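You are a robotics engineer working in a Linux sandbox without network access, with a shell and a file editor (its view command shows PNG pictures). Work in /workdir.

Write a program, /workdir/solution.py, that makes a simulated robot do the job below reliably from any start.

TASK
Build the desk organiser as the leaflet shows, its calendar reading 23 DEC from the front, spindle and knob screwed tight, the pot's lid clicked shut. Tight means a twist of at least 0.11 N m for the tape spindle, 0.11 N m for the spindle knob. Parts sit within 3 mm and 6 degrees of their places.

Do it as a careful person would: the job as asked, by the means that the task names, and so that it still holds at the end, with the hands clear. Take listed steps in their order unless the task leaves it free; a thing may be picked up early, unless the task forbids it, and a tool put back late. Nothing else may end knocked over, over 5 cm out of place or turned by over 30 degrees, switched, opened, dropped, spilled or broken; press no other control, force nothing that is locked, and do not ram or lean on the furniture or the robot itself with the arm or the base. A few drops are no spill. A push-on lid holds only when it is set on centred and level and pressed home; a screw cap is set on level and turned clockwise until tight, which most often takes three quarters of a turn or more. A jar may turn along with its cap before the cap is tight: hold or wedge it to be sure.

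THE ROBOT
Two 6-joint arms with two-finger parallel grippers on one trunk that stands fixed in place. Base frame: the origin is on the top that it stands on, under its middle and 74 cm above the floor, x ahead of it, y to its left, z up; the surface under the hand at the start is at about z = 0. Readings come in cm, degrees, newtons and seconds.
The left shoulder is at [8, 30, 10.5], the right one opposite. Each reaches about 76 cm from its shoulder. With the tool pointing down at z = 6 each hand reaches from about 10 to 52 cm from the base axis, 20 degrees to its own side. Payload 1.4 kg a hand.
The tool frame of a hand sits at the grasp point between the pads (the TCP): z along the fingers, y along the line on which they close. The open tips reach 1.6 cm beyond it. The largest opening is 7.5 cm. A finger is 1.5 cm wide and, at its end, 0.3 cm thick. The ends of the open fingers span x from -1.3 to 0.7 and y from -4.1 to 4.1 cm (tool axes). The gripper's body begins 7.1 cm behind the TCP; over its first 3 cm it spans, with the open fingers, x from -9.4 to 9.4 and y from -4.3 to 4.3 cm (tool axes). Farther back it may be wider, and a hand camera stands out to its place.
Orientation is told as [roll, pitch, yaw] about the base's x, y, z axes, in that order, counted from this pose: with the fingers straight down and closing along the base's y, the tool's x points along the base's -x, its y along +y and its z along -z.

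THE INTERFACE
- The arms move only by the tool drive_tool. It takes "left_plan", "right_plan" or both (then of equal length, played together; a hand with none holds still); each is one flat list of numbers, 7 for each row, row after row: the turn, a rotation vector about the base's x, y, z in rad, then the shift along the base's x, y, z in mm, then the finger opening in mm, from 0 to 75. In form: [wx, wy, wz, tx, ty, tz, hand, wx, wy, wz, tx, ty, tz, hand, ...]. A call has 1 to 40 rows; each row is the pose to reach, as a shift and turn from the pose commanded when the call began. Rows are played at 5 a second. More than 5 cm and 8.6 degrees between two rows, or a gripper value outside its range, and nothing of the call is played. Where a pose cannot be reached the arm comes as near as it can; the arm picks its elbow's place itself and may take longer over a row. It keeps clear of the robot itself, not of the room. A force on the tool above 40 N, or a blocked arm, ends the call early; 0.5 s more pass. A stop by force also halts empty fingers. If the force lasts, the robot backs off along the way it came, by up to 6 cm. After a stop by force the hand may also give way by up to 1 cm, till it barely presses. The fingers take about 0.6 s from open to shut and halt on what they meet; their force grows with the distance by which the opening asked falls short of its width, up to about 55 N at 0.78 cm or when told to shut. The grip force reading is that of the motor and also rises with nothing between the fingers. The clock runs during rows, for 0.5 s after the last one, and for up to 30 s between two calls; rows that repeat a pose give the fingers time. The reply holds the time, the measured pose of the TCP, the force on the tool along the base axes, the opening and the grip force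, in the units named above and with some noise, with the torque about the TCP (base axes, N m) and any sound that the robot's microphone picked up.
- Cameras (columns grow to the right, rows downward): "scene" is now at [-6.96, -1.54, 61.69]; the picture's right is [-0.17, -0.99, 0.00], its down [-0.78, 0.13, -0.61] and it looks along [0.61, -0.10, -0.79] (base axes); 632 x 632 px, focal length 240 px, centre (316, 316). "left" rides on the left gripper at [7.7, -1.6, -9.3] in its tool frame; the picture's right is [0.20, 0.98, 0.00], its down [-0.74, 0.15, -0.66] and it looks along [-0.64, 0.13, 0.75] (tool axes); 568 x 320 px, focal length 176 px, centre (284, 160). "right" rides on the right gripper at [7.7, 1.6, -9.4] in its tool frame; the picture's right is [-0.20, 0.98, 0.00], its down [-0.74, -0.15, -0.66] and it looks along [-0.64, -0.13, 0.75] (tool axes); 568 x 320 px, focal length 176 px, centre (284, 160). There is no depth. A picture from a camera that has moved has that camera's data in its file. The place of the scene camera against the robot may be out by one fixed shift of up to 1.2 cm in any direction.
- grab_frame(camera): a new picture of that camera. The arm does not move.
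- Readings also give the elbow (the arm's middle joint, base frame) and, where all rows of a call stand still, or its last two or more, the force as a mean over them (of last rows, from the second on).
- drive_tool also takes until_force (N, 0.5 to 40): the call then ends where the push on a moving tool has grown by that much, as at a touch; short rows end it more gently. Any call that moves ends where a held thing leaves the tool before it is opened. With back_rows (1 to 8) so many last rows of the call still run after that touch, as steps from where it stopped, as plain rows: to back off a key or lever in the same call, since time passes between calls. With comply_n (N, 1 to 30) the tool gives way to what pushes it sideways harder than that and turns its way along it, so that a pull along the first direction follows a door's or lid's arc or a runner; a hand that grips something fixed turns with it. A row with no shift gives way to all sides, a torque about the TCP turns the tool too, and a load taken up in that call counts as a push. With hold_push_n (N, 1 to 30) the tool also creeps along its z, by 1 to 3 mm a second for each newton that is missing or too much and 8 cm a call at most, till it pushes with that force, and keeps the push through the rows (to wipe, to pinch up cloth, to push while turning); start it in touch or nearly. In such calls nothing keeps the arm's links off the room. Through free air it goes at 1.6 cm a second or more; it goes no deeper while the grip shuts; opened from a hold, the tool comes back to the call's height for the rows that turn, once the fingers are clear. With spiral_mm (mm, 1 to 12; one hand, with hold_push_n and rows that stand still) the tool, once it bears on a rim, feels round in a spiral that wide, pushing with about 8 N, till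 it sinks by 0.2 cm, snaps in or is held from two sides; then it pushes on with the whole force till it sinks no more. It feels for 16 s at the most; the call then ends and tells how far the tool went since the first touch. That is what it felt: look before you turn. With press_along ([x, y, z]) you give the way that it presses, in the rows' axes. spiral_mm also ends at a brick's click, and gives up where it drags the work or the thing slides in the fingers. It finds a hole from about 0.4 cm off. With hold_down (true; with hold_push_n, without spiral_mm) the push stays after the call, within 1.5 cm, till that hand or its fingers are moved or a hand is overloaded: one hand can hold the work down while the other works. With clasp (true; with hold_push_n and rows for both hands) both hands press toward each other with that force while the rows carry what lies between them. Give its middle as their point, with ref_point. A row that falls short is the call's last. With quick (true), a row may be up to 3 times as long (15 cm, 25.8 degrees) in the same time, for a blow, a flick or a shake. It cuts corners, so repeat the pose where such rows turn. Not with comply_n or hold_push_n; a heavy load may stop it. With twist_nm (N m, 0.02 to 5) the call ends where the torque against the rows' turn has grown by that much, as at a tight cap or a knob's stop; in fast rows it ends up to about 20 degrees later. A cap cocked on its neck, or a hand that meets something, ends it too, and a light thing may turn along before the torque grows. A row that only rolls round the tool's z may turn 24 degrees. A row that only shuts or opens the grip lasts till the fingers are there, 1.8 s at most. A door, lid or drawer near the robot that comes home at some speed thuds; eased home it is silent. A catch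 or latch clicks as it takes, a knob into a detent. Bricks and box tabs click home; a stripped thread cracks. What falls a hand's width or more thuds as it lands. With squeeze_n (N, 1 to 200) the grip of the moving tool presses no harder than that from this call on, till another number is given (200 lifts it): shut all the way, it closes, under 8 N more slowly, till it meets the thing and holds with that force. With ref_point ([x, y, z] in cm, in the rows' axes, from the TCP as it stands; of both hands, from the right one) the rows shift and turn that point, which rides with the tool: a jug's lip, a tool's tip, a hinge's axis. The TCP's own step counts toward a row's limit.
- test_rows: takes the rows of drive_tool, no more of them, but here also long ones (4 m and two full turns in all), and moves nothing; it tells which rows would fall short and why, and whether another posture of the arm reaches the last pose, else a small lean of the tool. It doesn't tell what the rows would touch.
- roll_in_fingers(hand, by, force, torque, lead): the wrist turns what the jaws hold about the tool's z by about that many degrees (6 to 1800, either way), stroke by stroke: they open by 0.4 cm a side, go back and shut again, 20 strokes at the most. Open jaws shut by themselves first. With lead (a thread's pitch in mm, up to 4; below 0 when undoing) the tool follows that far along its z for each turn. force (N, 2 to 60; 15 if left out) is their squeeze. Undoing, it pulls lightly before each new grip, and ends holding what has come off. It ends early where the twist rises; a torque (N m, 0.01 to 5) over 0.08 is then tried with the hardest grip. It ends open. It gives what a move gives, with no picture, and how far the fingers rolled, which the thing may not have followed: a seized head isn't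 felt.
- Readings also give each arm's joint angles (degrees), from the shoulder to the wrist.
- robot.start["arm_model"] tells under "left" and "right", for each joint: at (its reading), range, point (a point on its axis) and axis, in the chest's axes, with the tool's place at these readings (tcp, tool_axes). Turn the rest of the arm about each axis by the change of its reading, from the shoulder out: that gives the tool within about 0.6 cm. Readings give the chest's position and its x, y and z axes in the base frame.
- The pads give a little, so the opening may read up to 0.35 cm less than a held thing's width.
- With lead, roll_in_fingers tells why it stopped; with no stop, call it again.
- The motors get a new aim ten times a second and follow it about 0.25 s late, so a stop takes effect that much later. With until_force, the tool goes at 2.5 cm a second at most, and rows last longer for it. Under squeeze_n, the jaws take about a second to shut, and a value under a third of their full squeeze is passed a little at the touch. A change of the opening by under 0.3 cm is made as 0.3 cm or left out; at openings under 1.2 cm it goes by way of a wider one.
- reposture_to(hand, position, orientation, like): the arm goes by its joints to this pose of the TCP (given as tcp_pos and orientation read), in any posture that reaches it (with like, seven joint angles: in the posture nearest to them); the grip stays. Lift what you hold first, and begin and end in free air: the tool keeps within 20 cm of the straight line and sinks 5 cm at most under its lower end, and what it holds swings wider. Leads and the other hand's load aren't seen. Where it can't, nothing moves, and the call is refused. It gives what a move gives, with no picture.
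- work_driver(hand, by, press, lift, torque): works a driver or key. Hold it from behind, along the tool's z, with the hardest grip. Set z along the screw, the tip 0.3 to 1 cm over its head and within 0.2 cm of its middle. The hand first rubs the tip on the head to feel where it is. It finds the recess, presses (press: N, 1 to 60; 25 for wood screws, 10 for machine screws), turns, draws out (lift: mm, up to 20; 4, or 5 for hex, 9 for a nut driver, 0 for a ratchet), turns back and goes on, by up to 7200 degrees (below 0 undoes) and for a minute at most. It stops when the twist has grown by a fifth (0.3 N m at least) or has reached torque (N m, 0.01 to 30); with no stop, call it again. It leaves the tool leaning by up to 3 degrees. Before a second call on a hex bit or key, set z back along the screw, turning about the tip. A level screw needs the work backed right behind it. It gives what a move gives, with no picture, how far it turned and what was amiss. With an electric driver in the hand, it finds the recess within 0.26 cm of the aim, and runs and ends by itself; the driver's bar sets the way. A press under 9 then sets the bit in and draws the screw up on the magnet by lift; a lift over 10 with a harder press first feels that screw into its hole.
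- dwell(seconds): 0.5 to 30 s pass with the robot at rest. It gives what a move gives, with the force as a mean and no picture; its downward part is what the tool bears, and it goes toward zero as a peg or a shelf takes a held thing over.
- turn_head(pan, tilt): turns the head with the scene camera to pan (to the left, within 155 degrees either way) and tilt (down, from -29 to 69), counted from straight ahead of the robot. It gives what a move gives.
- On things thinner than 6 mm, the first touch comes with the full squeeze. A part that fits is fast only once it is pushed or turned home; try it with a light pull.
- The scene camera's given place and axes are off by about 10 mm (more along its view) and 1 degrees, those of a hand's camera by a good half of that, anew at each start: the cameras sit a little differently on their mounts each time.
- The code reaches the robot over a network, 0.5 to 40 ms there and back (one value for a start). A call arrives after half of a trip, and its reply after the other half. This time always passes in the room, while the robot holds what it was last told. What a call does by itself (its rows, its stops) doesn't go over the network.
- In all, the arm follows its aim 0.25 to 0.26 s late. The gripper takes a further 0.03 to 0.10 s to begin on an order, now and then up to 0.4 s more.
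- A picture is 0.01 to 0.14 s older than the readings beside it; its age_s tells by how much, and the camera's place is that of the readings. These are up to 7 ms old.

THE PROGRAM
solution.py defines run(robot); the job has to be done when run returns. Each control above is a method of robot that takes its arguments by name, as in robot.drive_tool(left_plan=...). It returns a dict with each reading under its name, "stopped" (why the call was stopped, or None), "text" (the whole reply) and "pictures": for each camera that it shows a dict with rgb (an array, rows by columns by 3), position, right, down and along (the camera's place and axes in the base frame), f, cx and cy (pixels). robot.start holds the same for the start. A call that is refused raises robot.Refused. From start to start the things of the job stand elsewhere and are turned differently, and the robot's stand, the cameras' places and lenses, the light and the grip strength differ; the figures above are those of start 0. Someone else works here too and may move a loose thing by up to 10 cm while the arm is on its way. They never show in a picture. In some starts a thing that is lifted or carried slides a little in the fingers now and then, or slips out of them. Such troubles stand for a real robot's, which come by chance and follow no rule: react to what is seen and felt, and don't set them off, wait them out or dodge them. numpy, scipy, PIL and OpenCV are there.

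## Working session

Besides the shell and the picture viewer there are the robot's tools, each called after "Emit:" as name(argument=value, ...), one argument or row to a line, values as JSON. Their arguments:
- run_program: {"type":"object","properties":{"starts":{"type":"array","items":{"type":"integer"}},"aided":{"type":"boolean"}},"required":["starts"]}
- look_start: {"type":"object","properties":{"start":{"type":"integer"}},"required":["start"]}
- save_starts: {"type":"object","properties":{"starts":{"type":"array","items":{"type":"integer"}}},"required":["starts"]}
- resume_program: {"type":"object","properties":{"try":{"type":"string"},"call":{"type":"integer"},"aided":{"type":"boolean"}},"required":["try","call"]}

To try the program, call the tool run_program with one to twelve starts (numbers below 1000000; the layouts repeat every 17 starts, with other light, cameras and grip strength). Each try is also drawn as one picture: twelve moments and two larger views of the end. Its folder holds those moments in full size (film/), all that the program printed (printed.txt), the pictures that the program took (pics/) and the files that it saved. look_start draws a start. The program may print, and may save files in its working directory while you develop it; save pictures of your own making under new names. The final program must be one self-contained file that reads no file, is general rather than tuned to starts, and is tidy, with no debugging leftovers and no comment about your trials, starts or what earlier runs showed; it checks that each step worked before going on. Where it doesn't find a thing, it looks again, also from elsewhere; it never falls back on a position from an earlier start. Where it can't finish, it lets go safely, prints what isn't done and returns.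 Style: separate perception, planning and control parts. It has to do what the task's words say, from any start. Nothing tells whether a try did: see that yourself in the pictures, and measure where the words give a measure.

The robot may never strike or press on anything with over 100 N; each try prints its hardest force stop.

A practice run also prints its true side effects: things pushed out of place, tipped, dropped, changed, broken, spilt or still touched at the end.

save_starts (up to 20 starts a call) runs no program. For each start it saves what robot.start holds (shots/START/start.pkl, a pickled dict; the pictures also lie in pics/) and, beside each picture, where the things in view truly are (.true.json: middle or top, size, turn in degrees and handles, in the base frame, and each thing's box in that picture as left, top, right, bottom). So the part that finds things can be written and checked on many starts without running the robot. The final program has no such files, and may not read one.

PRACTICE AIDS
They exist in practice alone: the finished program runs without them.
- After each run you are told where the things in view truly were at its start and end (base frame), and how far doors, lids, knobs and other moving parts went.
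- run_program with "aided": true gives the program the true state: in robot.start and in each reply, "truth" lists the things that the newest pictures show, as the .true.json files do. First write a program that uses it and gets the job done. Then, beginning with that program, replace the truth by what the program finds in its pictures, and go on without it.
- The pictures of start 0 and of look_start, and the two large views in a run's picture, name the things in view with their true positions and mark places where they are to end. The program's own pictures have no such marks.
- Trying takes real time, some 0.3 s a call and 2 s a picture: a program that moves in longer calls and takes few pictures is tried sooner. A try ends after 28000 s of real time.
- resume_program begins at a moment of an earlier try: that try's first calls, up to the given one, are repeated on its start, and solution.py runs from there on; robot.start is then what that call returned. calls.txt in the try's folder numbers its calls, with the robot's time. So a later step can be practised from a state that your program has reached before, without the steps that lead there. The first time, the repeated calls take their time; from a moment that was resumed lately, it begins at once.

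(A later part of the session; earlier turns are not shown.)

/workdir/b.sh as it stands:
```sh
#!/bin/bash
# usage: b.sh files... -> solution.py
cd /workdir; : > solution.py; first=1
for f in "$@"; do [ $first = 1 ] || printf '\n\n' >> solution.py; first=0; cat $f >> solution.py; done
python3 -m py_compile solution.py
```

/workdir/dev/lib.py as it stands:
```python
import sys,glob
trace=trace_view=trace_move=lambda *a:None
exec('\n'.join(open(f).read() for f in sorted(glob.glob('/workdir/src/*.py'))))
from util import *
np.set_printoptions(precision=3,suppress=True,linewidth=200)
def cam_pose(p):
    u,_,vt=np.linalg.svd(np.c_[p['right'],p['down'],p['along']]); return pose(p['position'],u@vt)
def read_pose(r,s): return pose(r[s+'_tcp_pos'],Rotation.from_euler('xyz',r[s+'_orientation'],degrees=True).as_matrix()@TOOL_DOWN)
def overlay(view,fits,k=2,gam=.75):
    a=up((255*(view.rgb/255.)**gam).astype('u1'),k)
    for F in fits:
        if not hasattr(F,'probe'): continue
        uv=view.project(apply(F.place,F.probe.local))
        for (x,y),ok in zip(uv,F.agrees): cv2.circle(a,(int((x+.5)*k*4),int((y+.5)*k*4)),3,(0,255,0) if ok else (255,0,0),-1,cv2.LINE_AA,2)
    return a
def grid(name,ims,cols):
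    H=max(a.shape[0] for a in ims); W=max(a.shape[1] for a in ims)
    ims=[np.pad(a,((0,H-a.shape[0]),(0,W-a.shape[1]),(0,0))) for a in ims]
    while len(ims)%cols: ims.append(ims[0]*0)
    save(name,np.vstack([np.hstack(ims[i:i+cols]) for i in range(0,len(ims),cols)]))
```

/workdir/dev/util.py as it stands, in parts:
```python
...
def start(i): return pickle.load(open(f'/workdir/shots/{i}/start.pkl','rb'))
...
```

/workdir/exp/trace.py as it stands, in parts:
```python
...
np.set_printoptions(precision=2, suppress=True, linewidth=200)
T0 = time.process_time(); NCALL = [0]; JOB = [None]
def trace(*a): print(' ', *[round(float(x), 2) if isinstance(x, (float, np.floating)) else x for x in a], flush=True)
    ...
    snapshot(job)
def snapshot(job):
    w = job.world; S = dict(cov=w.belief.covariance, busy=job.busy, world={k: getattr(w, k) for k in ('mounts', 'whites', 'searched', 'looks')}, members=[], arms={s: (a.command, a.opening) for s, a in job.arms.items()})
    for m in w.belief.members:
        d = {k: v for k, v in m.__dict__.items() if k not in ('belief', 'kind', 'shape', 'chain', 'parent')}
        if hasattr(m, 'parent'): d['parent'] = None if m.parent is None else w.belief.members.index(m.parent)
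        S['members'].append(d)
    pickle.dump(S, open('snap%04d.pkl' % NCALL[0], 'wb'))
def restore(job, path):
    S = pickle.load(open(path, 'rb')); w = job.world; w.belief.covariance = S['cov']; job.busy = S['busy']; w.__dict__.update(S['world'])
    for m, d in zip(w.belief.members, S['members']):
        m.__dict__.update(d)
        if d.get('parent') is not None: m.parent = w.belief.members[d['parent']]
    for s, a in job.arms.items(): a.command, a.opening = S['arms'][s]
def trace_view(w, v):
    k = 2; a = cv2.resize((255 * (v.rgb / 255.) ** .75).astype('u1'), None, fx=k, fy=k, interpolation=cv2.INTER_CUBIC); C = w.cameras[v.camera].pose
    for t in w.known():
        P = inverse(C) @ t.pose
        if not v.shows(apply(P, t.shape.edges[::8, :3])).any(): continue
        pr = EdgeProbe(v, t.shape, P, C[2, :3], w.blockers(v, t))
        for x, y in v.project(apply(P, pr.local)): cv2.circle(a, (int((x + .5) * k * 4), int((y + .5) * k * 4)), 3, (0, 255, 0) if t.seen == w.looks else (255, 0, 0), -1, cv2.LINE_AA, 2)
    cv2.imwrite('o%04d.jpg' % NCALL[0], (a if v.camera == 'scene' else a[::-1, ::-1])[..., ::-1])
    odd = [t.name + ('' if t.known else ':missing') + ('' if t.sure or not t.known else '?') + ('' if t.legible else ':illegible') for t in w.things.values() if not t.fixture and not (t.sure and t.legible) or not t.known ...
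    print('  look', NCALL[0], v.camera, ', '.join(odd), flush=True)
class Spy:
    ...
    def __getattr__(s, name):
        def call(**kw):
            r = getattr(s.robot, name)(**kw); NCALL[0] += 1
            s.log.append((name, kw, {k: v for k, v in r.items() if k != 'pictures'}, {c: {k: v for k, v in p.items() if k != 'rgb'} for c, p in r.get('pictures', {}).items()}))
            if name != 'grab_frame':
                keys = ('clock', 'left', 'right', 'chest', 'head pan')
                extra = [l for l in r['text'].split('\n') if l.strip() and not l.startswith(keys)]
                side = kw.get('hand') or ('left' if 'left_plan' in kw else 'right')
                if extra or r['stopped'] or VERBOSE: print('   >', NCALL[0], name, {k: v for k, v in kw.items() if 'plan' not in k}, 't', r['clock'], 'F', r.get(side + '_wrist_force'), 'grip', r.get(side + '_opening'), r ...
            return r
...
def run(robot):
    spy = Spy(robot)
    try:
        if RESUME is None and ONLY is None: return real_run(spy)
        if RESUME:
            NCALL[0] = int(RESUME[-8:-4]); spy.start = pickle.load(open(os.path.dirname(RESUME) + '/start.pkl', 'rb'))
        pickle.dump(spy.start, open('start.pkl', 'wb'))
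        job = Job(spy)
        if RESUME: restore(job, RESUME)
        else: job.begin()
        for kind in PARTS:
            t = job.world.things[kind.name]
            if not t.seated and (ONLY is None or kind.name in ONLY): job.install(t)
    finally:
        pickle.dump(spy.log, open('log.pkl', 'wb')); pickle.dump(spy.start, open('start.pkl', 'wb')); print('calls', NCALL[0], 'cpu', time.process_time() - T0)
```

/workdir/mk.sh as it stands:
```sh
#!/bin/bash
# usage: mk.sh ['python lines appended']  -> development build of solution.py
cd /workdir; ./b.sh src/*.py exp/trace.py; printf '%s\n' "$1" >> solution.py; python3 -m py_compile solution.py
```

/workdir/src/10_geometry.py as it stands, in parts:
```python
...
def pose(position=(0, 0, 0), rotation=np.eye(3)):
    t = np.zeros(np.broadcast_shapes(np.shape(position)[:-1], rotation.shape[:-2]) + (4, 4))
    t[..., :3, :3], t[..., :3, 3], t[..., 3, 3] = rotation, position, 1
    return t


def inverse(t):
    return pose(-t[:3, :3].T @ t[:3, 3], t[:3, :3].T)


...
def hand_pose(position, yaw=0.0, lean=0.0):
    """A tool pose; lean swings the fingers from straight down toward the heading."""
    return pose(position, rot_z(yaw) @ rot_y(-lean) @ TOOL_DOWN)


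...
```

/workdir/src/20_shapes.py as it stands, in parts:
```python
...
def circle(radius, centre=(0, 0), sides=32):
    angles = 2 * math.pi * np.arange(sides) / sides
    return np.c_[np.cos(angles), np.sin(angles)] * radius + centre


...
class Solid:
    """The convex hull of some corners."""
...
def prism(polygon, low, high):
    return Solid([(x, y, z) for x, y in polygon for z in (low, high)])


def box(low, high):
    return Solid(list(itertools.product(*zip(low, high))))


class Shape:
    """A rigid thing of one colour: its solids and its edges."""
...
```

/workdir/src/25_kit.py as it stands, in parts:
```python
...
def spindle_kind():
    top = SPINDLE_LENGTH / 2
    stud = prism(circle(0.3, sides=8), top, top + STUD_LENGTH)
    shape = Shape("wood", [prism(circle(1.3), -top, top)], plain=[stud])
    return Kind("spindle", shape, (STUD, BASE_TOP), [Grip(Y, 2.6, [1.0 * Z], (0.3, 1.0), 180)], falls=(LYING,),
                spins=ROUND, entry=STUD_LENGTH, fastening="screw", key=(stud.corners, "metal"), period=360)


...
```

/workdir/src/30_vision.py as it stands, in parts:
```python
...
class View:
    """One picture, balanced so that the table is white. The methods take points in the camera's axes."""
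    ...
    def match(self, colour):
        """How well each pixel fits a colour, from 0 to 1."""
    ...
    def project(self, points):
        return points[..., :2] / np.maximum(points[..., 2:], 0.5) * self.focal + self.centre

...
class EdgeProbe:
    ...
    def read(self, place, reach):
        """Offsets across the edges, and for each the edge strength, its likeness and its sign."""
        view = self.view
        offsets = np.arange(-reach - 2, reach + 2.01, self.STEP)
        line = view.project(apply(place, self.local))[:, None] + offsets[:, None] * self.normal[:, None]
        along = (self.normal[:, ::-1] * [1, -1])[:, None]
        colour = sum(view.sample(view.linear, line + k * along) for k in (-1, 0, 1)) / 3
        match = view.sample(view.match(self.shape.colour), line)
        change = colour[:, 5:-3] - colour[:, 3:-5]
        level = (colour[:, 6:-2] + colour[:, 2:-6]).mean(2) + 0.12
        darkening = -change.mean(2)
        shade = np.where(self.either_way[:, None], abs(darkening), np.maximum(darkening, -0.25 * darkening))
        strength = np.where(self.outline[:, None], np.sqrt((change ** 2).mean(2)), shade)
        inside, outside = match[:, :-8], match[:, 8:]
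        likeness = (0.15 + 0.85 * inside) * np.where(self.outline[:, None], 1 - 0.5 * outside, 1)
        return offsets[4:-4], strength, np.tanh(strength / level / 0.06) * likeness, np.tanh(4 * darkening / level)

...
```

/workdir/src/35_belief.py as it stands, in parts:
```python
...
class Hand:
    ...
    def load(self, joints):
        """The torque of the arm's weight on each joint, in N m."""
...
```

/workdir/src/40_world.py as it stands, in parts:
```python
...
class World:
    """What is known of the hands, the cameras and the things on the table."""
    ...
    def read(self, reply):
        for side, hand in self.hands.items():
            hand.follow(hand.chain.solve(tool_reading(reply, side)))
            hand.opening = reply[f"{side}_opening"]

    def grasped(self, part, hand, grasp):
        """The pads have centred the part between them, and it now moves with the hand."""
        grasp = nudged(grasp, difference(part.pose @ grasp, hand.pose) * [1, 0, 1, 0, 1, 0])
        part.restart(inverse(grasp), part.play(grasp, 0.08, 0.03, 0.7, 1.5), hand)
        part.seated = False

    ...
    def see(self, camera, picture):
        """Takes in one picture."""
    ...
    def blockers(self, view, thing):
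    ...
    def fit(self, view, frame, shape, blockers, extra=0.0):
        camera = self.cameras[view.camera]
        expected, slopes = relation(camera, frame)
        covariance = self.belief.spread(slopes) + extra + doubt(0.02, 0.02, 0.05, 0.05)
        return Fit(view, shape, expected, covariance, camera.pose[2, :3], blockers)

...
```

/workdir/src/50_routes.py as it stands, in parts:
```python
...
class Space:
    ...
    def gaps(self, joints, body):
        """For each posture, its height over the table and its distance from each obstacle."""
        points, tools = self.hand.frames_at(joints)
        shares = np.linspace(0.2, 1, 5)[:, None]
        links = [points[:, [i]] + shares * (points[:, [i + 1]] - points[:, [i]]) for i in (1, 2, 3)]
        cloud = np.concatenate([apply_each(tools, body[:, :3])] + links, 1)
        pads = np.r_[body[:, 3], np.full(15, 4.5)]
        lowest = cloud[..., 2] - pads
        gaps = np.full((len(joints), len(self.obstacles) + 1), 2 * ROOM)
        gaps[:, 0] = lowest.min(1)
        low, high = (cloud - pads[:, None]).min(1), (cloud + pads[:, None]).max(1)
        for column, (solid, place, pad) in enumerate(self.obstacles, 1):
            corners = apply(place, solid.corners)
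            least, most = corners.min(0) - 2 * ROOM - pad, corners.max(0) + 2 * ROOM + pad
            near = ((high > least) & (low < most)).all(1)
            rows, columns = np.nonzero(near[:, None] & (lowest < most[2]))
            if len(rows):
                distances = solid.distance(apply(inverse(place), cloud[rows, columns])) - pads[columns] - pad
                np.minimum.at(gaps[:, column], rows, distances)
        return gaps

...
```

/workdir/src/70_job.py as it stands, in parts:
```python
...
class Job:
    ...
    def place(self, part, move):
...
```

Emit:
run_program(
  starts=[16],
)

```text
start 16: the program crashed; ended at 2 s after 1 calls; force stops 0; side effects: none; picture: runs/006_start16/film.png
truly, at the start (base frame, cm): organiser base middle [30.8, -15.4, 1.5], turned -94.0 degrees; letter divider middle [34.3, 32.0, 2.9], turned -90.0 degrees; letter divider middle [23.1, 32.0, 3.7], turned -90.0 degrees; letter divider middle [39.9, 32.0, 4.4], turned -90.0 degrees; letter divider middle [28.7, 32.0, 5.2], turned -90.0 degrees; pencil cup middle [40.7, -57.7, 5.3], turned -130.0 degrees; pencil cup middle [29.8, -66.0, 3.8], turned 105.0 degrees; pencil cup middle [45.4, -48.1, 3.4], turned 32.0 degrees; date cube middle [37.7, 24.1, 3.4], turned 6.0 degrees; date cube middle [31.0, 19.0, 3.4], turned 0.0 degrees; month bar middle [23.5, 19.0, 3.1], turned -90.0 degrees; clip pot middle [30.8, -38.7, 2.4], turned 92.0 degrees; tape roll middle [23.7, -56.3, 1.6], turned 92.0 degrees; tape roll middle [23.0, -40.4, 1.6], turned 92.0 degrees; tape roll middle [20.3, -47.3, 1.6], turned -122.0 degrees; clip pot lid middle [31.0, -44.9, 2.1], turned 92.0 degrees
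truly, at the end (base frame, cm): organiser base middle [30.8, -15.4, 1.5], turned -94.0 degrees; letter divider middle [34.3, 32.0, 2.9], turned -90.0 degrees; letter divider middle [23.1, 32.0, 3.7], turned -90.0 degrees; letter divider middle [39.9, 32.0, 4.4], turned -90.0 degrees; letter divider middle [28.7, 32.0, 5.2], turned -90.0 degrees; pencil cup middle [40.7, -57.7, 5.3], turned -130.0 degrees; pencil cup middle [29.8, -66.0, 3.8], turned 105.0 degrees; pencil cup middle [45.4, -48.1, 3.4], turned 32.0 degrees; date cube middle [37.7, 24.1, 3.4], turned 6.0 degrees; date cube middle [31.0, 19.0, 3.4], turned 0.0 degrees; month bar middle [23.5, 19.0, 3.1], turned -90.0 degrees; clip pot middle [30.8, -38.7, 2.4], turned 92.0 degrees; tape roll middle [23.7, -56.3, 1.6], turned 92.0 degrees; tape roll middle [23.0, -40.4, 1.6], turned 92.0 degrees; tape roll middle [20.3, -47.3, 1.6], turned -122.0 degrees; clip pot lid middle [31.0, -44.9, 2.1], turned 92.0 degrees
   > 1 drive_tool {} t 1.9 F [2.7, -0.2, 1.1] grip 7.51 0.1  []
calls 1 cpu 2.221456479
Traceback (most recent call last):
  File "solution.py", line 1937, in run
    else: job.begin()
          ~~~~~~~~~^^
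  File "solution.py", line 1737, in begin
    self.park(side)
    ~~~~~~~~~^^^^^^
  File "solution.py", line 1713, in park
    arm.travel(arm.hand.joints_for(PARKED[side]))
    ~~~~~~~~~~^^^^^^^^^^^^^^^^^^^^^^^^^^^^^^^^^^^
  File "solution.py", line 1685, in travel
    raise Setback("no free way")
<run_path>.Setback: no free way
```

```bash
cd /workdir; sed -i 's/for i in (1, 2, 3)\]/for i in (2, 3)]/; s/np.full(15, 4.5)/np.full(10, 4.5)/' src/50_routes.py; ./mk.sh 'VERBOSE=True; ONLY=["pot","lid","teal cup","spindle","pink roll"]'
```

```text
(no output)
```

Emit:
run_program(
  starts=[16],
)

```text
start 16: the program ran to its end; ended at 508 s after 174 calls; force stops 0; side effects: none; picture: runs/007_start16/film.png
truly, at the start (base frame, cm): organiser base middle [30.8, -15.4, 1.5], turned -94.0 degrees; letter divider middle [34.3, 32.0, 2.9], turned -90.0 degrees; letter divider middle [23.1, 32.0, 3.7], turned -90.0 degrees; letter divider middle [39.9, 32.0, 4.4], turned -90.0 degrees; letter divider middle [28.7, 32.0, 5.2], turned -90.0 degrees; pencil cup middle [40.7, -57.7, 5.3], turned -130.0 degrees; pencil cup middle [29.8, -66.0, 3.8], turned 105.0 degrees; pencil cup middle [45.4, -48.1, 3.4], turned 32.0 degrees; date cube middle [37.7, 24.1, 3.4], turned 6.0 degrees; date cube middle [31.0, 19.0, 3.4], turned 0.0 degrees; month bar middle [23.5, 19.0, 3.1], turned -90.0 degrees; clip pot middle [30.8, -38.7, 2.4], turned 92.0 degrees; tape roll middle [23.7, -56.3, 1.6], turned 92.0 degrees; tape roll middle [23.0, -40.4, 1.6], turned 92.0 degrees; tape roll middle [20.3, -47.3, 1.6], turned -122.0 degrees; clip pot lid middle [31.0, -44.9, 2.1], turned 92.0 degrees
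truly, at the end (base frame, cm): organiser base middle [31.2, -6.9, 1.5], turned -112.0 degrees; letter divider middle [34.3, 32.0, 2.9], turned -90.0 degrees; letter divider middle [23.1, 32.0, 3.7], turned -90.0 degrees; letter divider middle [39.9, 32.0, 4.4], turned -90.0 degrees; letter divider middle [28.7, 32.0, 5.2], turned -90.0 degrees; pencil cup middle [40.7, -57.7, 5.3], turned -130.0 degrees; pencil cup middle [29.8, -66.0, 3.8], turned 105.0 degrees; pencil cup middle [45.4, -48.1, 3.4], turned 32.0 degrees; date cube middle [37.7, 24.1, 3.4], turned 6.0 degrees; date cube middle [31.0, 19.0, 3.4], turned 0.0 degrees; month bar middle [23.5, 19.0, 3.1], turned -90.0 degrees; clip pot middle [30.8, -38.7, 2.4], turned 92.0 degrees; tape roll middle [23.7, -56.3, 1.6], turned 92.0 degrees; tape roll middle [23.0, -40.4, 1.6], turned 92.0 degrees; tape roll middle [20.3, -47.3, 1.6], turned -122.0 degrees; clip pot lid middle [31.0, -44.9, 2.1], turned 92.0 degrees
indle [ 11.  -27.    2.5] None
  SETBACK no view of the spindle
  view spindle [ 11.  -27.    2.5] None
  SETBACK no view of the spindle
  view spindle [ 11.  -27.    2.5] None
  SETBACK no view of the spindle
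  view spindle [ 11.  -27.    2.5] None
  SETBACK no view of the spindle
  view spindle [ 11.  -27.    2.5] None
  SETBACK no view of the spindle
  view spindle [ 11.  -27.    2.5] None
  SETBACK no view of the spindle
  view spindle [ 11.  -27.    2.5] None
  SETBACK no view of the spindle
  view spindle [ 11.  -27.    2.5] None
  SETBACK no view of the spindle
  view spindle [ 11.  -27.    2.5] None
  SETBACK no view of the spindle
  view spindle [ 11.  -27.    2.5] None
  SETBACK no view of the spindle
  view spindle [ 11.  -27.    2.5] None
  SETBACK no view of the spindle
  view spindle [ 11.  -27.    2.5] None
  SETBACK no view of the spindle
  view spindle [ 11.  -27.    2.5] None
  SETBACK no view of the spindle
  view spindle [ 11.  -27.    2.5] None
  SETBACK no view of the spindle
  view spindle [ 11.  -27.    2.5] None
  SETBACK no view of the spindle
  view spindle [ 11.  -27.    2.5] None
  SETBACK no view of the spindle
  view spindle [ 11.  -27.    2.5] None
  SETBACK no view of the spindle
  view spindle [ 11.  -27.    2.5] None
  SETBACK no view of the spindle
  view spindle [ 11.  -27.    2.5] None
  SETBACK no view of the spindle
  view spindle [ 11.  -27.    2.5] None
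  SETBACK no view of the spindle
  view spindle [ 11.  -27.    2.5] None
  SETBACK no view of the spindle
  view spindle [ 11.  -27.    2.5] None
  SETBACK no view of the spindle
  view spindle [ 11.  -27.    2.5] None
  SETBACK no view of the spindle
  view spindle [ 11.  -27.    2.5] None
  SETBACK no view of the spindle
  view spindle [ 11.  -27.    2.5] None
  SETBACK no view of the spindle
  view spindle [ 11.  -27.    2.5] None
  SETBACK no view of the spindle
  view spindle [ 11.  -27.    2.5] None
  SETBACK no view of the spindle
  view spindle [ 11.  -27.    2.5] None
  SETBACK no view of the spindle
  view spindle [ 11.  -27.    2.5] None
  SETBACK no view of the spindle
  view spindle [ 11.  -27.    2.5] None
  SETBACK no view of the spindle
  view spindle [ 11.  -27.    2.5] None
  SETBACK no view of the spindle
  view spindle [ 11.  -27.    2.5] None
  SETBACK no view of the spindle
  view spindle [ 11.  -27.    2.5] None
  SETBACK no view of the spindle
  view spindle [ 11.  -27.    2.5] None
  SETBACK no view of the spindle
calls 174 cpu 45.496014955
```

```bash
cd /workdir; head -120 runs/007_start16/printed.txt | cut -c1-420
```

```text
   > 1 drive_tool {} t 1.9 F [2.7, -0.2, 1.1] grip 7.51 0.1  []
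   > 2 drive_tool {} t 4.9 F [2.5, 0.4, 1.3] grip 7.51 0.1  []
   > 4 drive_tool {} t 6.9 F [0.6, 0.2, -1.2] grip 7.51 0.1  []
   > 5 drive_tool {} t 10.8 F [0.8, -1.2, 0.1] grip 7.51 0.1  []
  look 7 scene spindle:missing, pink roll:missing, green roll?, blue roll:missing, knob?, teal divider?, orange divider:missing, yellow divider?, white divider?, teal cube?:illegible, orange cube?:illegible, month bar?:illegible, pot?, lid?, teal cup?:illegible, orange cup:missing:illegible, yellow cup?:illegible
  view spindle [ 26.  -51.    2.5] right
   > 8 drive_tool {} t 18.7 F [0.0, -1.0, 0.5] grip 7.51 0.0  []
  look 9 right green roll?, blue roll:missing, teal divider?, orange divider:missing, yellow divider?, white divider?, teal cube?:illegible, orange cube?:illegible, month bar?:illegible, lid?, yellow cup:illegible
  view blue roll [ 20.  -48.    2.5] right
   > 10 drive_tool {} t 21.6 F [1.6, 0.4, -0.1] grip 7.51 0.0  []
  look 11 right teal divider?, orange divider:missing, yellow divider?, white divider?, teal cube?:illegible, orange cube?:illegible, month bar?:illegible, lid?, yellow cup:illegible
  view lid [ 31.42 -43.67   1.95] right
   > 12 drive_tool {} t 24.4 F [0.5, -0.9, -0.7] grip 7.51 0.0  []
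  look 13 right teal divider?, orange divider:missing, yellow divider?, white divider?, teal cube?:illegible, orange cube?:illegible, month bar?:illegible, lid?, yellow cup:illegible
  view lid [ 31.43 -43.67   1.95] right
   > 14 drive_tool {} t 28.3 F [-1.2, -1.1, -1.3] grip 7.51 0.0  []
  look 15 right teal divider?, orange divider:missing, yellow divider?, white divider?, teal cube?:illegible, orange cube?:illegible, month bar?:illegible, lid?
  view lid [ 31.43 -43.66   1.95] right
   > 16 drive_tool {} t 34.9 F [-1.3, 0.8, 0.8] grip 7.51 0.0  []
  look 17 right teal divider?, orange divider:missing, yellow divider?, white divider?, teal cube?, orange cube?:illegible, month bar?:illegible, lid?
  view lid [ 44.  -54.    2.5] right
   > 18 drive_tool {} t 41.5 F [-9.9, 5.3, -5.8] grip 7.51 0.0  []
  look 19 right teal divider?, orange divider:missing, yellow divider?, white divider?, teal cube?, orange cube?:illegible, month bar?:illegible, lid:missing
  view lid [ 47.  -48.    2.5] right
   > 20 drive_tool {} t 44.0 F [0.8, -0.3, -0.1] grip 7.51 0.0  []
  look 21 right teal divider?, orange divider:missing, yellow divider?, white divider?, teal cube?, orange cube?:illegible, month bar?:illegible
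  view orange cube [30.04 20.44  3.38] right
   > 22 drive_tool {} t 51.1 F [1.6, 1.2, 1.8] grip 7.51 0.1  []
  look 23 right orange divider:missing, orange cube:illegible
  view orange cube [29.98 20.4   3.35] right
   > 24 drive_tool {} t 54.1 F [0.9, 2.4, 1.5] grip 7.51 0.0  []
  look 25 right orange divider:missing
  view orange divider [32.  33.   2.5] left
   > 26 drive_tool {} t 59.1 F [6.0, -1.3, 4.6] grip 7.51 0.0  []
   > 27 drive_tool {} t 63.6 F [0.9, -1.9, 0.7] grip 7.51 0.0  []
   > 28 drive_tool {} t 67.6 F [-0.2, 0.1, -0.2] grip 7.51 0.1  []
  look 29 left 
MOVE call 29 cpu 7 spindle right [ 31.8 -50.    4.5] lean0 yaw50 -> [ 26.5 -26.6   5.5] lean0 yaw8 seat
   > 30 drive_tool {} t 71.7 F [-1.4, -1.4, -1.2] grip 7.51 0.2  []
   > 31 drive_tool {} t 77.5 F [0.1, 0.4, 0.3] grip 4.01 0.1  []
  look 32 right 
  pick spindle seen True [-0.    0.01 -0.  ] [-0.04  0.02  0.  ]
  settle [ 0.17 -0.04 -0.05] [ 0.04  0.47 -0.48]
   > 33 drive_tool {} t 78.8 F [-1.5, 0.3, -0.5] grip 4.01 0.2  []
  settle [0.12 0.01 0.17] [ 0.4  -0.17  0.21]
   > 34 drive_tool {} t 80.7 F [-0.4, 0.3, 1.5] grip 4.01 0.0  []
  settle [-0.09 -0.16  0.01] [0.25 0.19 0.35]
   > 35 drive_tool {} t 81.6 F [0.7, -1.2, 1.2] grip 4.01 0.0  []
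  settle [-0.05 -0.04  0.04] [-0.04 -0.03  0.05]
   > 36 drive_tool {'squeeze_n': 25} t 83.3 F [-1.0, 1.8, -0.3] grip 2.48 21.9  []
  gripped 2.48 2.6
   > 37 drive_tool {} t 85.0 F [-0.3, -0.4, -1.1] grip 2.48 21.8  []
   > 38 drive_tool {} t 89.4 F [-0.7, -0.1, 0.4] grip 2.48 21.6  []
  look 39 right 
  held False True [-0.03 -0.1   2.81] [-0.16 -0.4  -0.29]
   > 40 drive_tool {} t 91.2 F [-0.5, 0.2, 1.1] grip 2.48 22.2  []
  look 41 right 
  held False True [ 0.   -0.04  1.09] [-0.76 -0.01  0.  ]
  settle [0.05 0.05 0.01] [-0.5  -0.57 -0.  ]
   > 42 drive_tool {} t 92.3 F [4.2, -0.2, 1.1] grip 2.48 21.9  []
  settle [ 0.01 -0.01  0.14] [ 0.13 -0.04  0.07]
   > 43 drive_tool {} t 93.3 F [-2.7, 1.0, -2.2] grip 2.48 21.7  []
  settle [0.02 0.02 0.12] [-0.07 -0.14 -0.22]
   > 44 drive_tool {} t 94.2 F [-0.2, -0.1, -1.4] grip 2.48 22.4  []
  settle [ 0.1  -0.1   0.07] [-0.07 -0.24  0.09]
   > 45 drive_tool {} t 95.1 F [4.0, 2.1, 0.1] grip 2.48 21.6  []
   > 46 drive_tool {} t 97.0 F [2.4, -1.0, 3.7] grip 2.48 22.5  []
  entered 0.8 [0.05 0.12 0.62]
  down [0.05 0.12 0.62]
  look 47 right 
  held True True [0.02 0.09 0.71] [-2.85  2.25 -0.04]
   > 48 roll_in_fingers {'hand': 'right', 'by': 1080, 'force': 25, 'torque': 0.15, 'lead': 1.5} t 157.8 F [1.2, 0.1, -0.5] grip 7.48 0.1  ['fingers rolled: 102.0', 'strokes: 4']
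   > 49 drive_tool {} t 160.7 F [0.1, 0.6, 0.3] grip 2.99 0.0  []
  SETBACK out of reach
MOVE call 49 cpu 8 spindle right [ 26.5 -26.6   5.5] lean0 yaw8 -> [ 26.5 -26.6   5.5] lean0 yaw8 seat
   > 50 drive_tool {} t 167.1 F [0.0, -0.8, 0.8] grip 3.98 0.1  []
  look 51 right 
  pick spindle seen True [0.25 0.23 0.02] [-3.63  3.85  0.  ]
  settle [ 0.46 -0.07  0.05] [-0.67  5.53 -0.38]
   > 52 drive_tool {} t 169.1 F [-1.0, 1.4, -1.0] grip 3.98 0.1  []
  settle [ 0.04 -0.08  0.08] [0.25 0.15 0.25]
   > 53 drive_tool {} t 171.2 F [0.2, -0.1, 1.4] grip 3.98 0.1  []
  settle [-0.01 -0.06 -0.08] [-0.02 -0.15 -0.04]
   > 54 drive_tool {'squeeze_n': 25} t 173.0 F [1.0, 0.7, 0.7] grip 2.48 21.8  []
  gripped 2.48 2.6
   > 55 drive_tool {} t 174.7 F [0.7, 0.7, -5.9] grip 2.48 22.6  []
   > 56 drive_tool {} t 176.4 F [1.5, 0.6, -4.1] grip 2.52 23.6  []
  look 57 right 
  held False False [-0.04 -0.38  2.81] [-1.21 -0.22  0.16]
   > 58 drive_tool {} t 178.2 F [-1.0, -0.5, -1.2] grip 2.48 22.3  []
  look 59 right base:missing
  held False False [10.47 -1.91  1.51] [-1.12  0.17 22.01]
  settle [-2.83 10.27 -0.41] [-0.69 -0.96 22.  ]
   > 60 drive_tool {} t 182.1 F [-1.9, -3.7, -4.2] grip 2.48 22.0  []
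  settle [0.31 0.17 0.14] [-0.57  0.08  0.68]
   > 61 drive_tool {} t 183.2 F [-3.5, -2.7, -3.9] grip 2.48 21.2  []
  settle [0.24 0.13 0.08] [-0.57  0.1   0.18]
   > 62 drive_tool {} t 184.1 F [-1.5, -1.2, -4.4] grip 2.48 21.7  []
  settle [0.11 0.15 0.03] [-0.56 -0.   -0.02]
   > 63 drive_tool {} t 185.1 F [-1.6, 0.4, -3.7] grip 2.48 21.5  []
   > 64 drive_tool {} t 186.8 F [-0.4, -0.5, -1.8] grip 2.48 21.6  []
  entered 0.8 [0.04 0.1  0.47]
  down [0.04 0.1  0.47]
  look 65 right 
  held False True [ 2.97 -2.97  0.41] [ 0.29 -0.35 -3.33]
   > 66 roll_in_fingers {'hand': 'right', 'by': 1080, 'force': 25, 'torque': 0.15, 'lead': 1.5} t 247.5 F [0.0, 0.1, 0.1] grip 7.48 0.0  ['fingers rolled: 52.0', 'strokes: 3']
   > 67 drive_tool {} t 250.4 F [0.3, 1.0, -0.5] grip 2.99 0.0  []
  SETBACK out of reach
MOVE call 67 cpu 11 spindle right [ 24.2 -12.7   5.5] lean0 yaw-11 -> [ 24.2 -12.7   5.5] lean0 yaw-11 seat
   > 68 drive_tool {} t 255.0 F [-0.2, -1.5, 0.5] grip 3.98 0.0  []
  look 69 right spindle:missing
  pick spindle seen False [ 29.89 -15.71  -1.  ] [ 0.   -0.   60.64]
  SETBACK something has moved
  view spindle [ 20.  -51.    2.5] right
   > 70 drive_tool {} t 261.1 F [1.1, -0.3, 1.3] grip 7.48 0.1  []
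  look 71 right spindle:missing
  view spindle [ 47.  -63.    2.5] right
   > 72 drive_tool {} t 265.5 F [-3.1, 2.6, -0.7] grip 7.48 0.1  []
  look 73 right spindle:missing
  view spindle [ 44.  -48.    2.5] right
```

```bash
cd /workdir; cat > dev/ov.py <<'E'
import sys,cv2,numpy as np,glob
# ov.py RUN calls... [c=crop] : sheet of overlay pictures
run=glob.glob('/workdir/runs/%s*'%sys.argv[1])[0]; ims=[]; crop=False
for a in sys.argv[2:]:
    if a=='c': crop=True; continue
    if a=='f': crop=False; continue
    im=cv2.imread(run+'/o%04d.jpg'%int(a))
    if im is None: print('no',a); continue
    if im.shape[0]>700: im=cv2.resize(im[380:948,200:1210],(1136,640))
    im=im[130:550,360:780] if crop else im
    im=cv2.resize(im,None,fx=1.2 if crop else .8,fy=1.2 if crop else .8,interpolation=cv2.INTER_AREA); cv2.putText(im,a,(5,20),0,.7,(0,255,255),2); ims.append(im)
rows=[[]]
for im in ims:
    if sum(x.shape[1] for x in rows[-1])+im.shape[1]>2030: rows.append([])
    rows[-1].append(im)
rows=[np.hstack([np.pad(x,((0,512-x.shape[0]),(0,0),(0,0))) for x in r]) for r in rows]; W=max(r.shape[1] for r in rows)
cv2.imwrite('/workdir/v/a.png',np.vstack([np.pad(r,((0,0),(0,W-r.shape[1]),(0,0))) for r in rows]))
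E
python3 dev/ov.py 007 c 13 39 47 51; python3 - <<'E'
import pickle
L=pickle.load(open('/workdir/runs/007_start16/log.pkl','rb'))
for i in (45,47,48,65): print(i+1,{k:v for k,v in L[i][2].items() if k.startswith('right') or 'roll' in k or 'stro' in k or k=='stopped'})
print(L[47][2]['text'])
E
```

```text
46 {'stopped': None, 'right_tcp_pos': [26.49, -27.45, 5.98], 'right_orientation': [1.5, -2.1, 3.9], 'right_wrist_force': [2.4, -1.0, 3.7], 'right_torque': [0.02, 0.15, 0.05], 'right_opening': 2.48, 'right_gripper_force': 22.5, 'right_joint angles': [5.6, -4.8, 0.0, 123.8, 58.8, 88.6, 1.7], 'right_elbow': [5.81, -30.0, 36.8], "right joints allow a turn about the tool's z of": [120.0, -130.0]}
48 {'stopped': None, 'right_tcp_pos': [26.7, -28.25, 5.84], 'right_orientation': [0.6, 2.3, -125.0], 'right_wrist_force': [1.2, 0.1, -0.5], 'right_mean force': [0.59, 0.79, -0.01], 'right_torque': [-0.02, 0.01, 0.01], 'right_opening': 7.48, 'right_gripper_force': 0.1, 'right_joint angles': [-7.4, -19.9, 0.0, 136.6, 61.7, 88.3, 117.7], 'right_elbow': [-0.91, -29.1, 35.31], 'fingers rolled': 102.0, 'strokes': 4}
49 {'stopped': None, 'right_tcp_pos': [26.7, -28.23, 5.83], 'right_orientation': [0.7, 2.3, -124.9], 'right_wrist_force': [0.1, 0.6, 0.3], 'right_mean force': [-0.03, 0.36, -0.26], 'right_torque': [-0.01, 0.01, 0.01], 'right_opening': 2.99, 'right_gripper_force': 0.0, 'right_joint angles': [-7.3, -19.9, 0.0, 136.6, 61.7, 88.3, 117.6], 'right_elbow': [-0.91, -29.1, 35.31], "right joints allow a turn about the tool's z of": [0.0, -250.0]}
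66 {'stopped': None, 'right_tcp_pos': [23.58, -17.41, 7.45], 'right_orientation': [1.1, 6.3, -96.1], 'right_wrist_force': [0.0, 0.1, 0.1], 'right_mean force': [-0.06, 0.42, -0.21], 'right_torque': [-0.03, 0.06, 0.05], 'right_opening': 7.48, 'right_gripper_force': 0.0, 'right_joint angles': [21.3, -21.2, 0.0, 134.6, 62.7, 85.0, 117.7], 'right_elbow': [-1.0, -32.7, 35.13], 'fingers rolled': 52.0, 'strokes': 3}
clock: 157.8
left_tcp_pos: [27.36, 42.35, 16.88]
left_orientation: [2.7, -5.7, 30.7]
left_wrist_force: [-0.7, 0.0, 0.3]
left_mean force: [-0.11, -0.14, -0.35]
left_torque: [-0.01, -0.04, -0.01]
left_opening: 7.51
left_gripper_force: 0.0
left_joint angles: [-28.4, -0.4, 0.0, 94.3, 80.5, 93.0, 2.3]
left_elbow: [7.58, 30.9, 36.91]
right_tcp_pos: [26.7, -28.25, 5.84]
right_orientation: [0.6, 2.3, -125.0]
right_wrist_force: [1.2, 0.1, -0.5]
right_mean force: [0.59, 0.79, -0.01]
right_torque: [-0.02, 0.01, 0.01]
right_opening: 7.48
right_gripper_force: 0.1
right_joint angles: [-7.4, -19.9, 0.0, 136.6, 61.7, 88.3, 117.7]
right_elbow: [-0.91, -29.1, 35.31]
chest position: [-0.0, -0.0, 10.51]
chest axes: [[1.0, 0.0, 0.0], [0.0, 1.0, 0.0], [0.0, 0.0, 1.0]]
head pan, tilt: [-8.7, 61.0]
fingers rolled: 102.0
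strokes: 4
```

View /workdir/v/a.png

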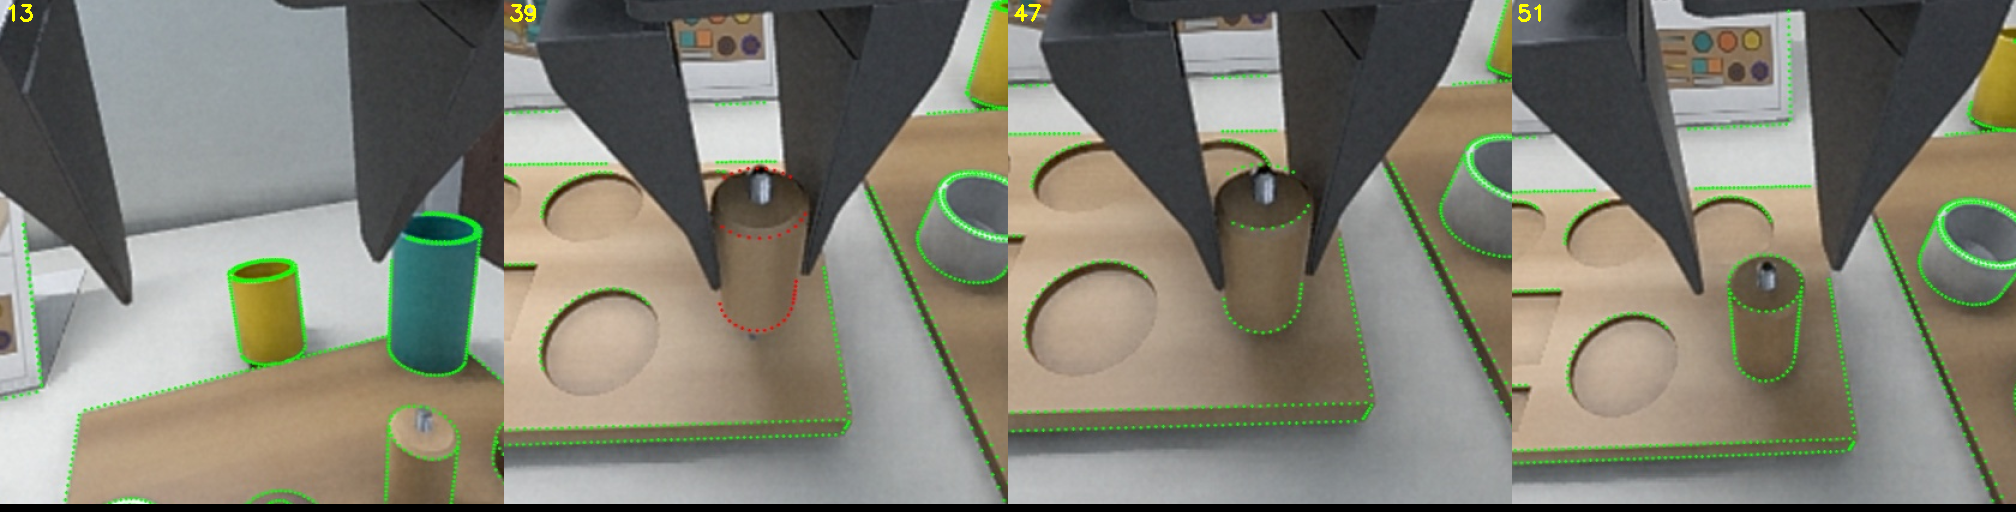

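```bash
cd /workdir; ls runs/007_start16/pics | head -8; head -5 runs/007_start16/calls.txt; python3 - <<'E'
p='exp/trace.py'; s=open(p).read()
s=s.replace("def snapshot(job):","def snapshot(job, name='snap'):").replace("open('snap%04d.pkl' % NCALL[0], 'wb')","open(name + '%04d.pkl' % NCALL[0], 'wb')")
s=s.replace("            r = getattr(s.robot, name)(**kw); NCALL[0] += 1\n","""            t = time.time(); r = getattr(s.robot, name)(**kw); NCALL[0] += 1; WALL[name] += time.time() - t
            if name == 'grab_frame' and JOB[0]: snapshot(JOB[0], 'pre')
""")
s=s.replace("JOB = [None]","JOB = [None]; WALL = collections.Counter()\n_init = Job.__init__\ndef init(self, robot): _init(self, robot); JOB[0] = self\nJob.__init__ = init")
s=s.replace("'cpu', time.process_time() - T0)\n","'cpu', time.process_time() - T0, dict(WALL))\n")
open(p,'w').write(s)
E
cat > dev/rp.py <<'E'
from t1 import *
import types
src=open('/workdir/exp/trace.py').read(); exec(src[src.index('def restore'):src.index('def trace_view')])
def rundir(r): return glob.glob('/workdir/runs/%s*'%r)[0]
def picture(r,n):
    d=rundir(r); L=pickle.load(open(d+'/log.pkl','rb')); first=int(open(d+'/printed.txt').read().split('FIRST ')[1].split()[0]) if 'FIRST ' in open(d+'/printed.txt').read() else 0
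    e=L[n-1-first]; cam=e[1]['camera']; p=dict(e[3][cam]); k=sum(x[0]=='grab_frame' for x in L[:n-first])
    p['rgb']=cv2.imread(sorted(f for f in glob.glob(d+'/pics/*.png') if not os.path.basename(f).startswith('000'))[k-1])[...,::-1].copy(); return cam,p
def state(r,n,name='pre'):
    d=rundir(r); w=World(pickle.load(open(d+'/start.pkl','rb'))); job=types.SimpleNamespace(world=w,arms={},busy=None); restore(job,d+'/%s%04d.pkl'%(name,n)); return w
E
cd dev; cat > q1.py <<'E'
from rp import *
L=pickle.load(open(rundir('007')+'/log.pkl','rb'))
w=state('007',29,'snap'); sp=w.things['spindle']; h=w.hands['right']; ims=[]
w.read(L[30][2]); w.see(*picture('007',32)); w.read(L[35][2])
m=inverse(sp.pose)@h.pose; w.grasped(sp,h,pose(m[:3,3]*[0,0,1],hand_pose((0,0,0),math.atan2(-m[0,1],m[1,1]))[:3,:3]))
for n in (39,41,47):
    w.read(L[n-2][2]); cam,p=picture('007',n); v=View(cam,p,w.whites[cam]); f=w.fit(v,sp,sp.shape,w.blockers(v,sp)); print(f.quality,f.step,f.length); ims.append(overlay(v,[f],5)[500:1200,1100:1650]); w.see(cam,p); print(inverse(sp.local)[:3,3])
ims.append(np.dstack([up((v.match('wood')*255).astype('u1'),5)[500:1200,1100:1650]]*3))
grid('a',[a[::-1,::-1] for a in ims],4)
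E
sed -i 's/\[500:1200,1100:1650\]/[450:1150,1000:1550]/g' q1.py; OMP_NUM_THREADS=1 python3 q1.py
```

```text
000_left.json
000_left.png
000_right.json
000_right.png
000_scene.json
000_scene.png
003_left.json
003_left.png
1 1.9 s drive_tool
2 4.9 s drive_tool
3 4.9 s grab_frame
4 6.9 s drive_tool
5 10.8 s drive_tool
0.5611066329350738 [ 0.028  0.015  0.078 -0.017  0.011  0.   ] 109.25635872545372
[-0.025 -0.03   1.183]
0.6439803832487969 [-0.032 -0.044 -0.027 -0.006  0.002 -0.   ] 109.62662044389091
[-0.025 -0.03   1.183]
0.6641392859895797 [-0.031 -0.056 -0.031 -0.005 -0.     0.   ] 112.58513661431951
[-0.025 -0.03   1.183]
```

View /workdir/v/a.png

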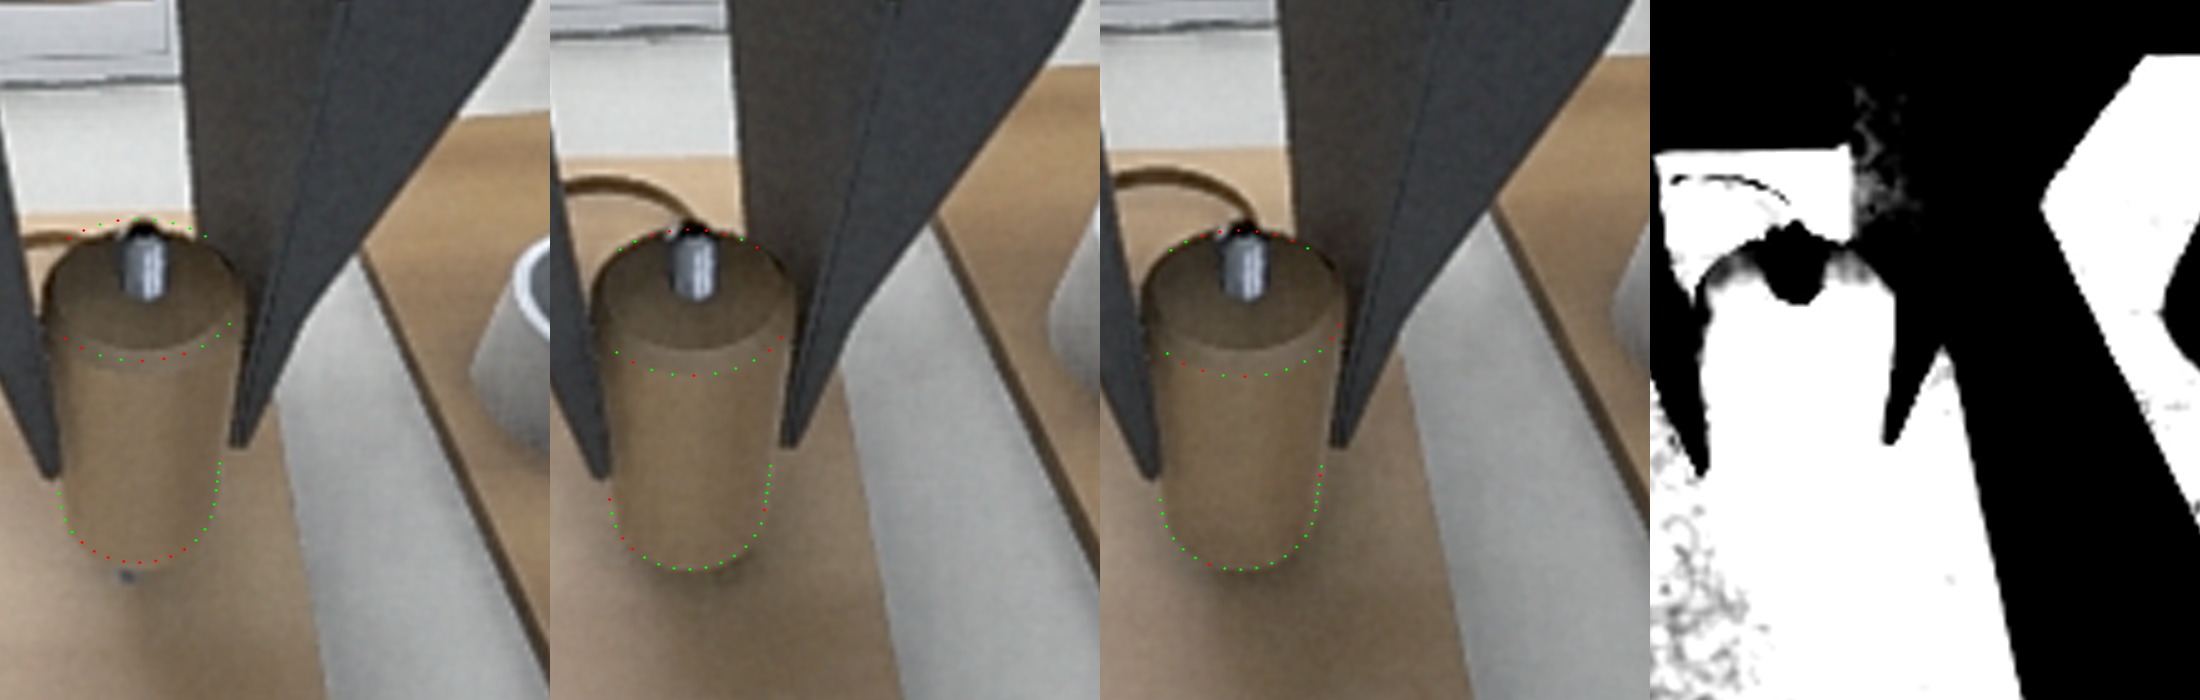

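```bash
cd /workdir; python3 - <<'E'
p='src/20_shapes.py'; s=open(p).read()
s=s.replace('''def box(low, high):''','''def turned_solid(*profile):
    """A round solid from pairs of radius and height."""
    return Solid([(x, y, z) for radius, z in profile for x, y in circle(radius)])


def box(low, high):''')
open(p,'w').write(s)
p='src/25_kit.py'; s=open(p).read()
s=s.replace('''Shape("wood", [prism(circle(1.3), -top, top)], plain=[stud])''','''Shape("wood", [turned_solid((1.3, -top), (1.3, top - 0.21), (1.1, top))], plain=[stud])''')
open(p,'w').write(s)
p='src/30_vision.py'; s=open(p).read()
s=s.replace("np.maximum(darkening, -0.25 * darkening))","np.maximum(darkening, -0.5 * darkening))")
s=s.replace('''        likeness = (0.15 + 0.85 * inside) * np.where(self.outline[:, None], 1 - 0.5 * outside, 1)
''','''        likeness = np.where(self.outline[:, None], (0.2 + 0.8 * inside) * (1 - 0.4 * outside),
                            0.2 + 0.8 * np.maximum(inside, outside))
''')
open(p,'w').write(s)
E
cd dev; OMP_NUM_THREADS=1 python3 q1.py; cat > q2.py <<'E'
from rp import *
w=state('007',29,'snap'); t=w.things['lid']; ims=[]; h=w.hands['right']
for n in (9,11,15,21,32):
    cam,p=picture('007',n); v=w.see(cam,p); f=w.fit(v,t,t.shape,w.blockers(v,t)); print(n,f.quality,f.share,f.length)
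    c=(v.project(f.place[:3,3])*8).astype(int); ims.append(overlay(v,[f],8)[max(c[1]-200,0):c[1]+200,max(c[0]-200,0):c[0]+200][::-1,::-1])
grid('a',ims,5)
E
OMP_NUM_THREADS=1 python3 q2.py
```

```text
0.6953908869455833 [-0.02  -0.04   0.035 -0.021  0.023  0.   ] 120.9683271202256
[-0.033 -0.039  1.171]
0.6917499377733941 [-0.016 -0.049  0.034 -0.024  0.02   0.   ] 118.2590261435414
[0.068 0.081 0.932]
0.8677816419586545 [-0.016 -0.009  0.022  0.002  0.001  0.   ] 126.60795751569032
[0.085 0.091 0.909]
9 0.7007656868458731 1.0 233.77412629721047
11 0.7167790739347959 1.0 179.66027448622157
15 0.795419255969573 0.776206077860585 203.79611737042768
21 0.8775195628563756 0.9567581905451489 219.2098670672549
32 0.5854229238568398 0.7540998394349226 175.30443611466288
```

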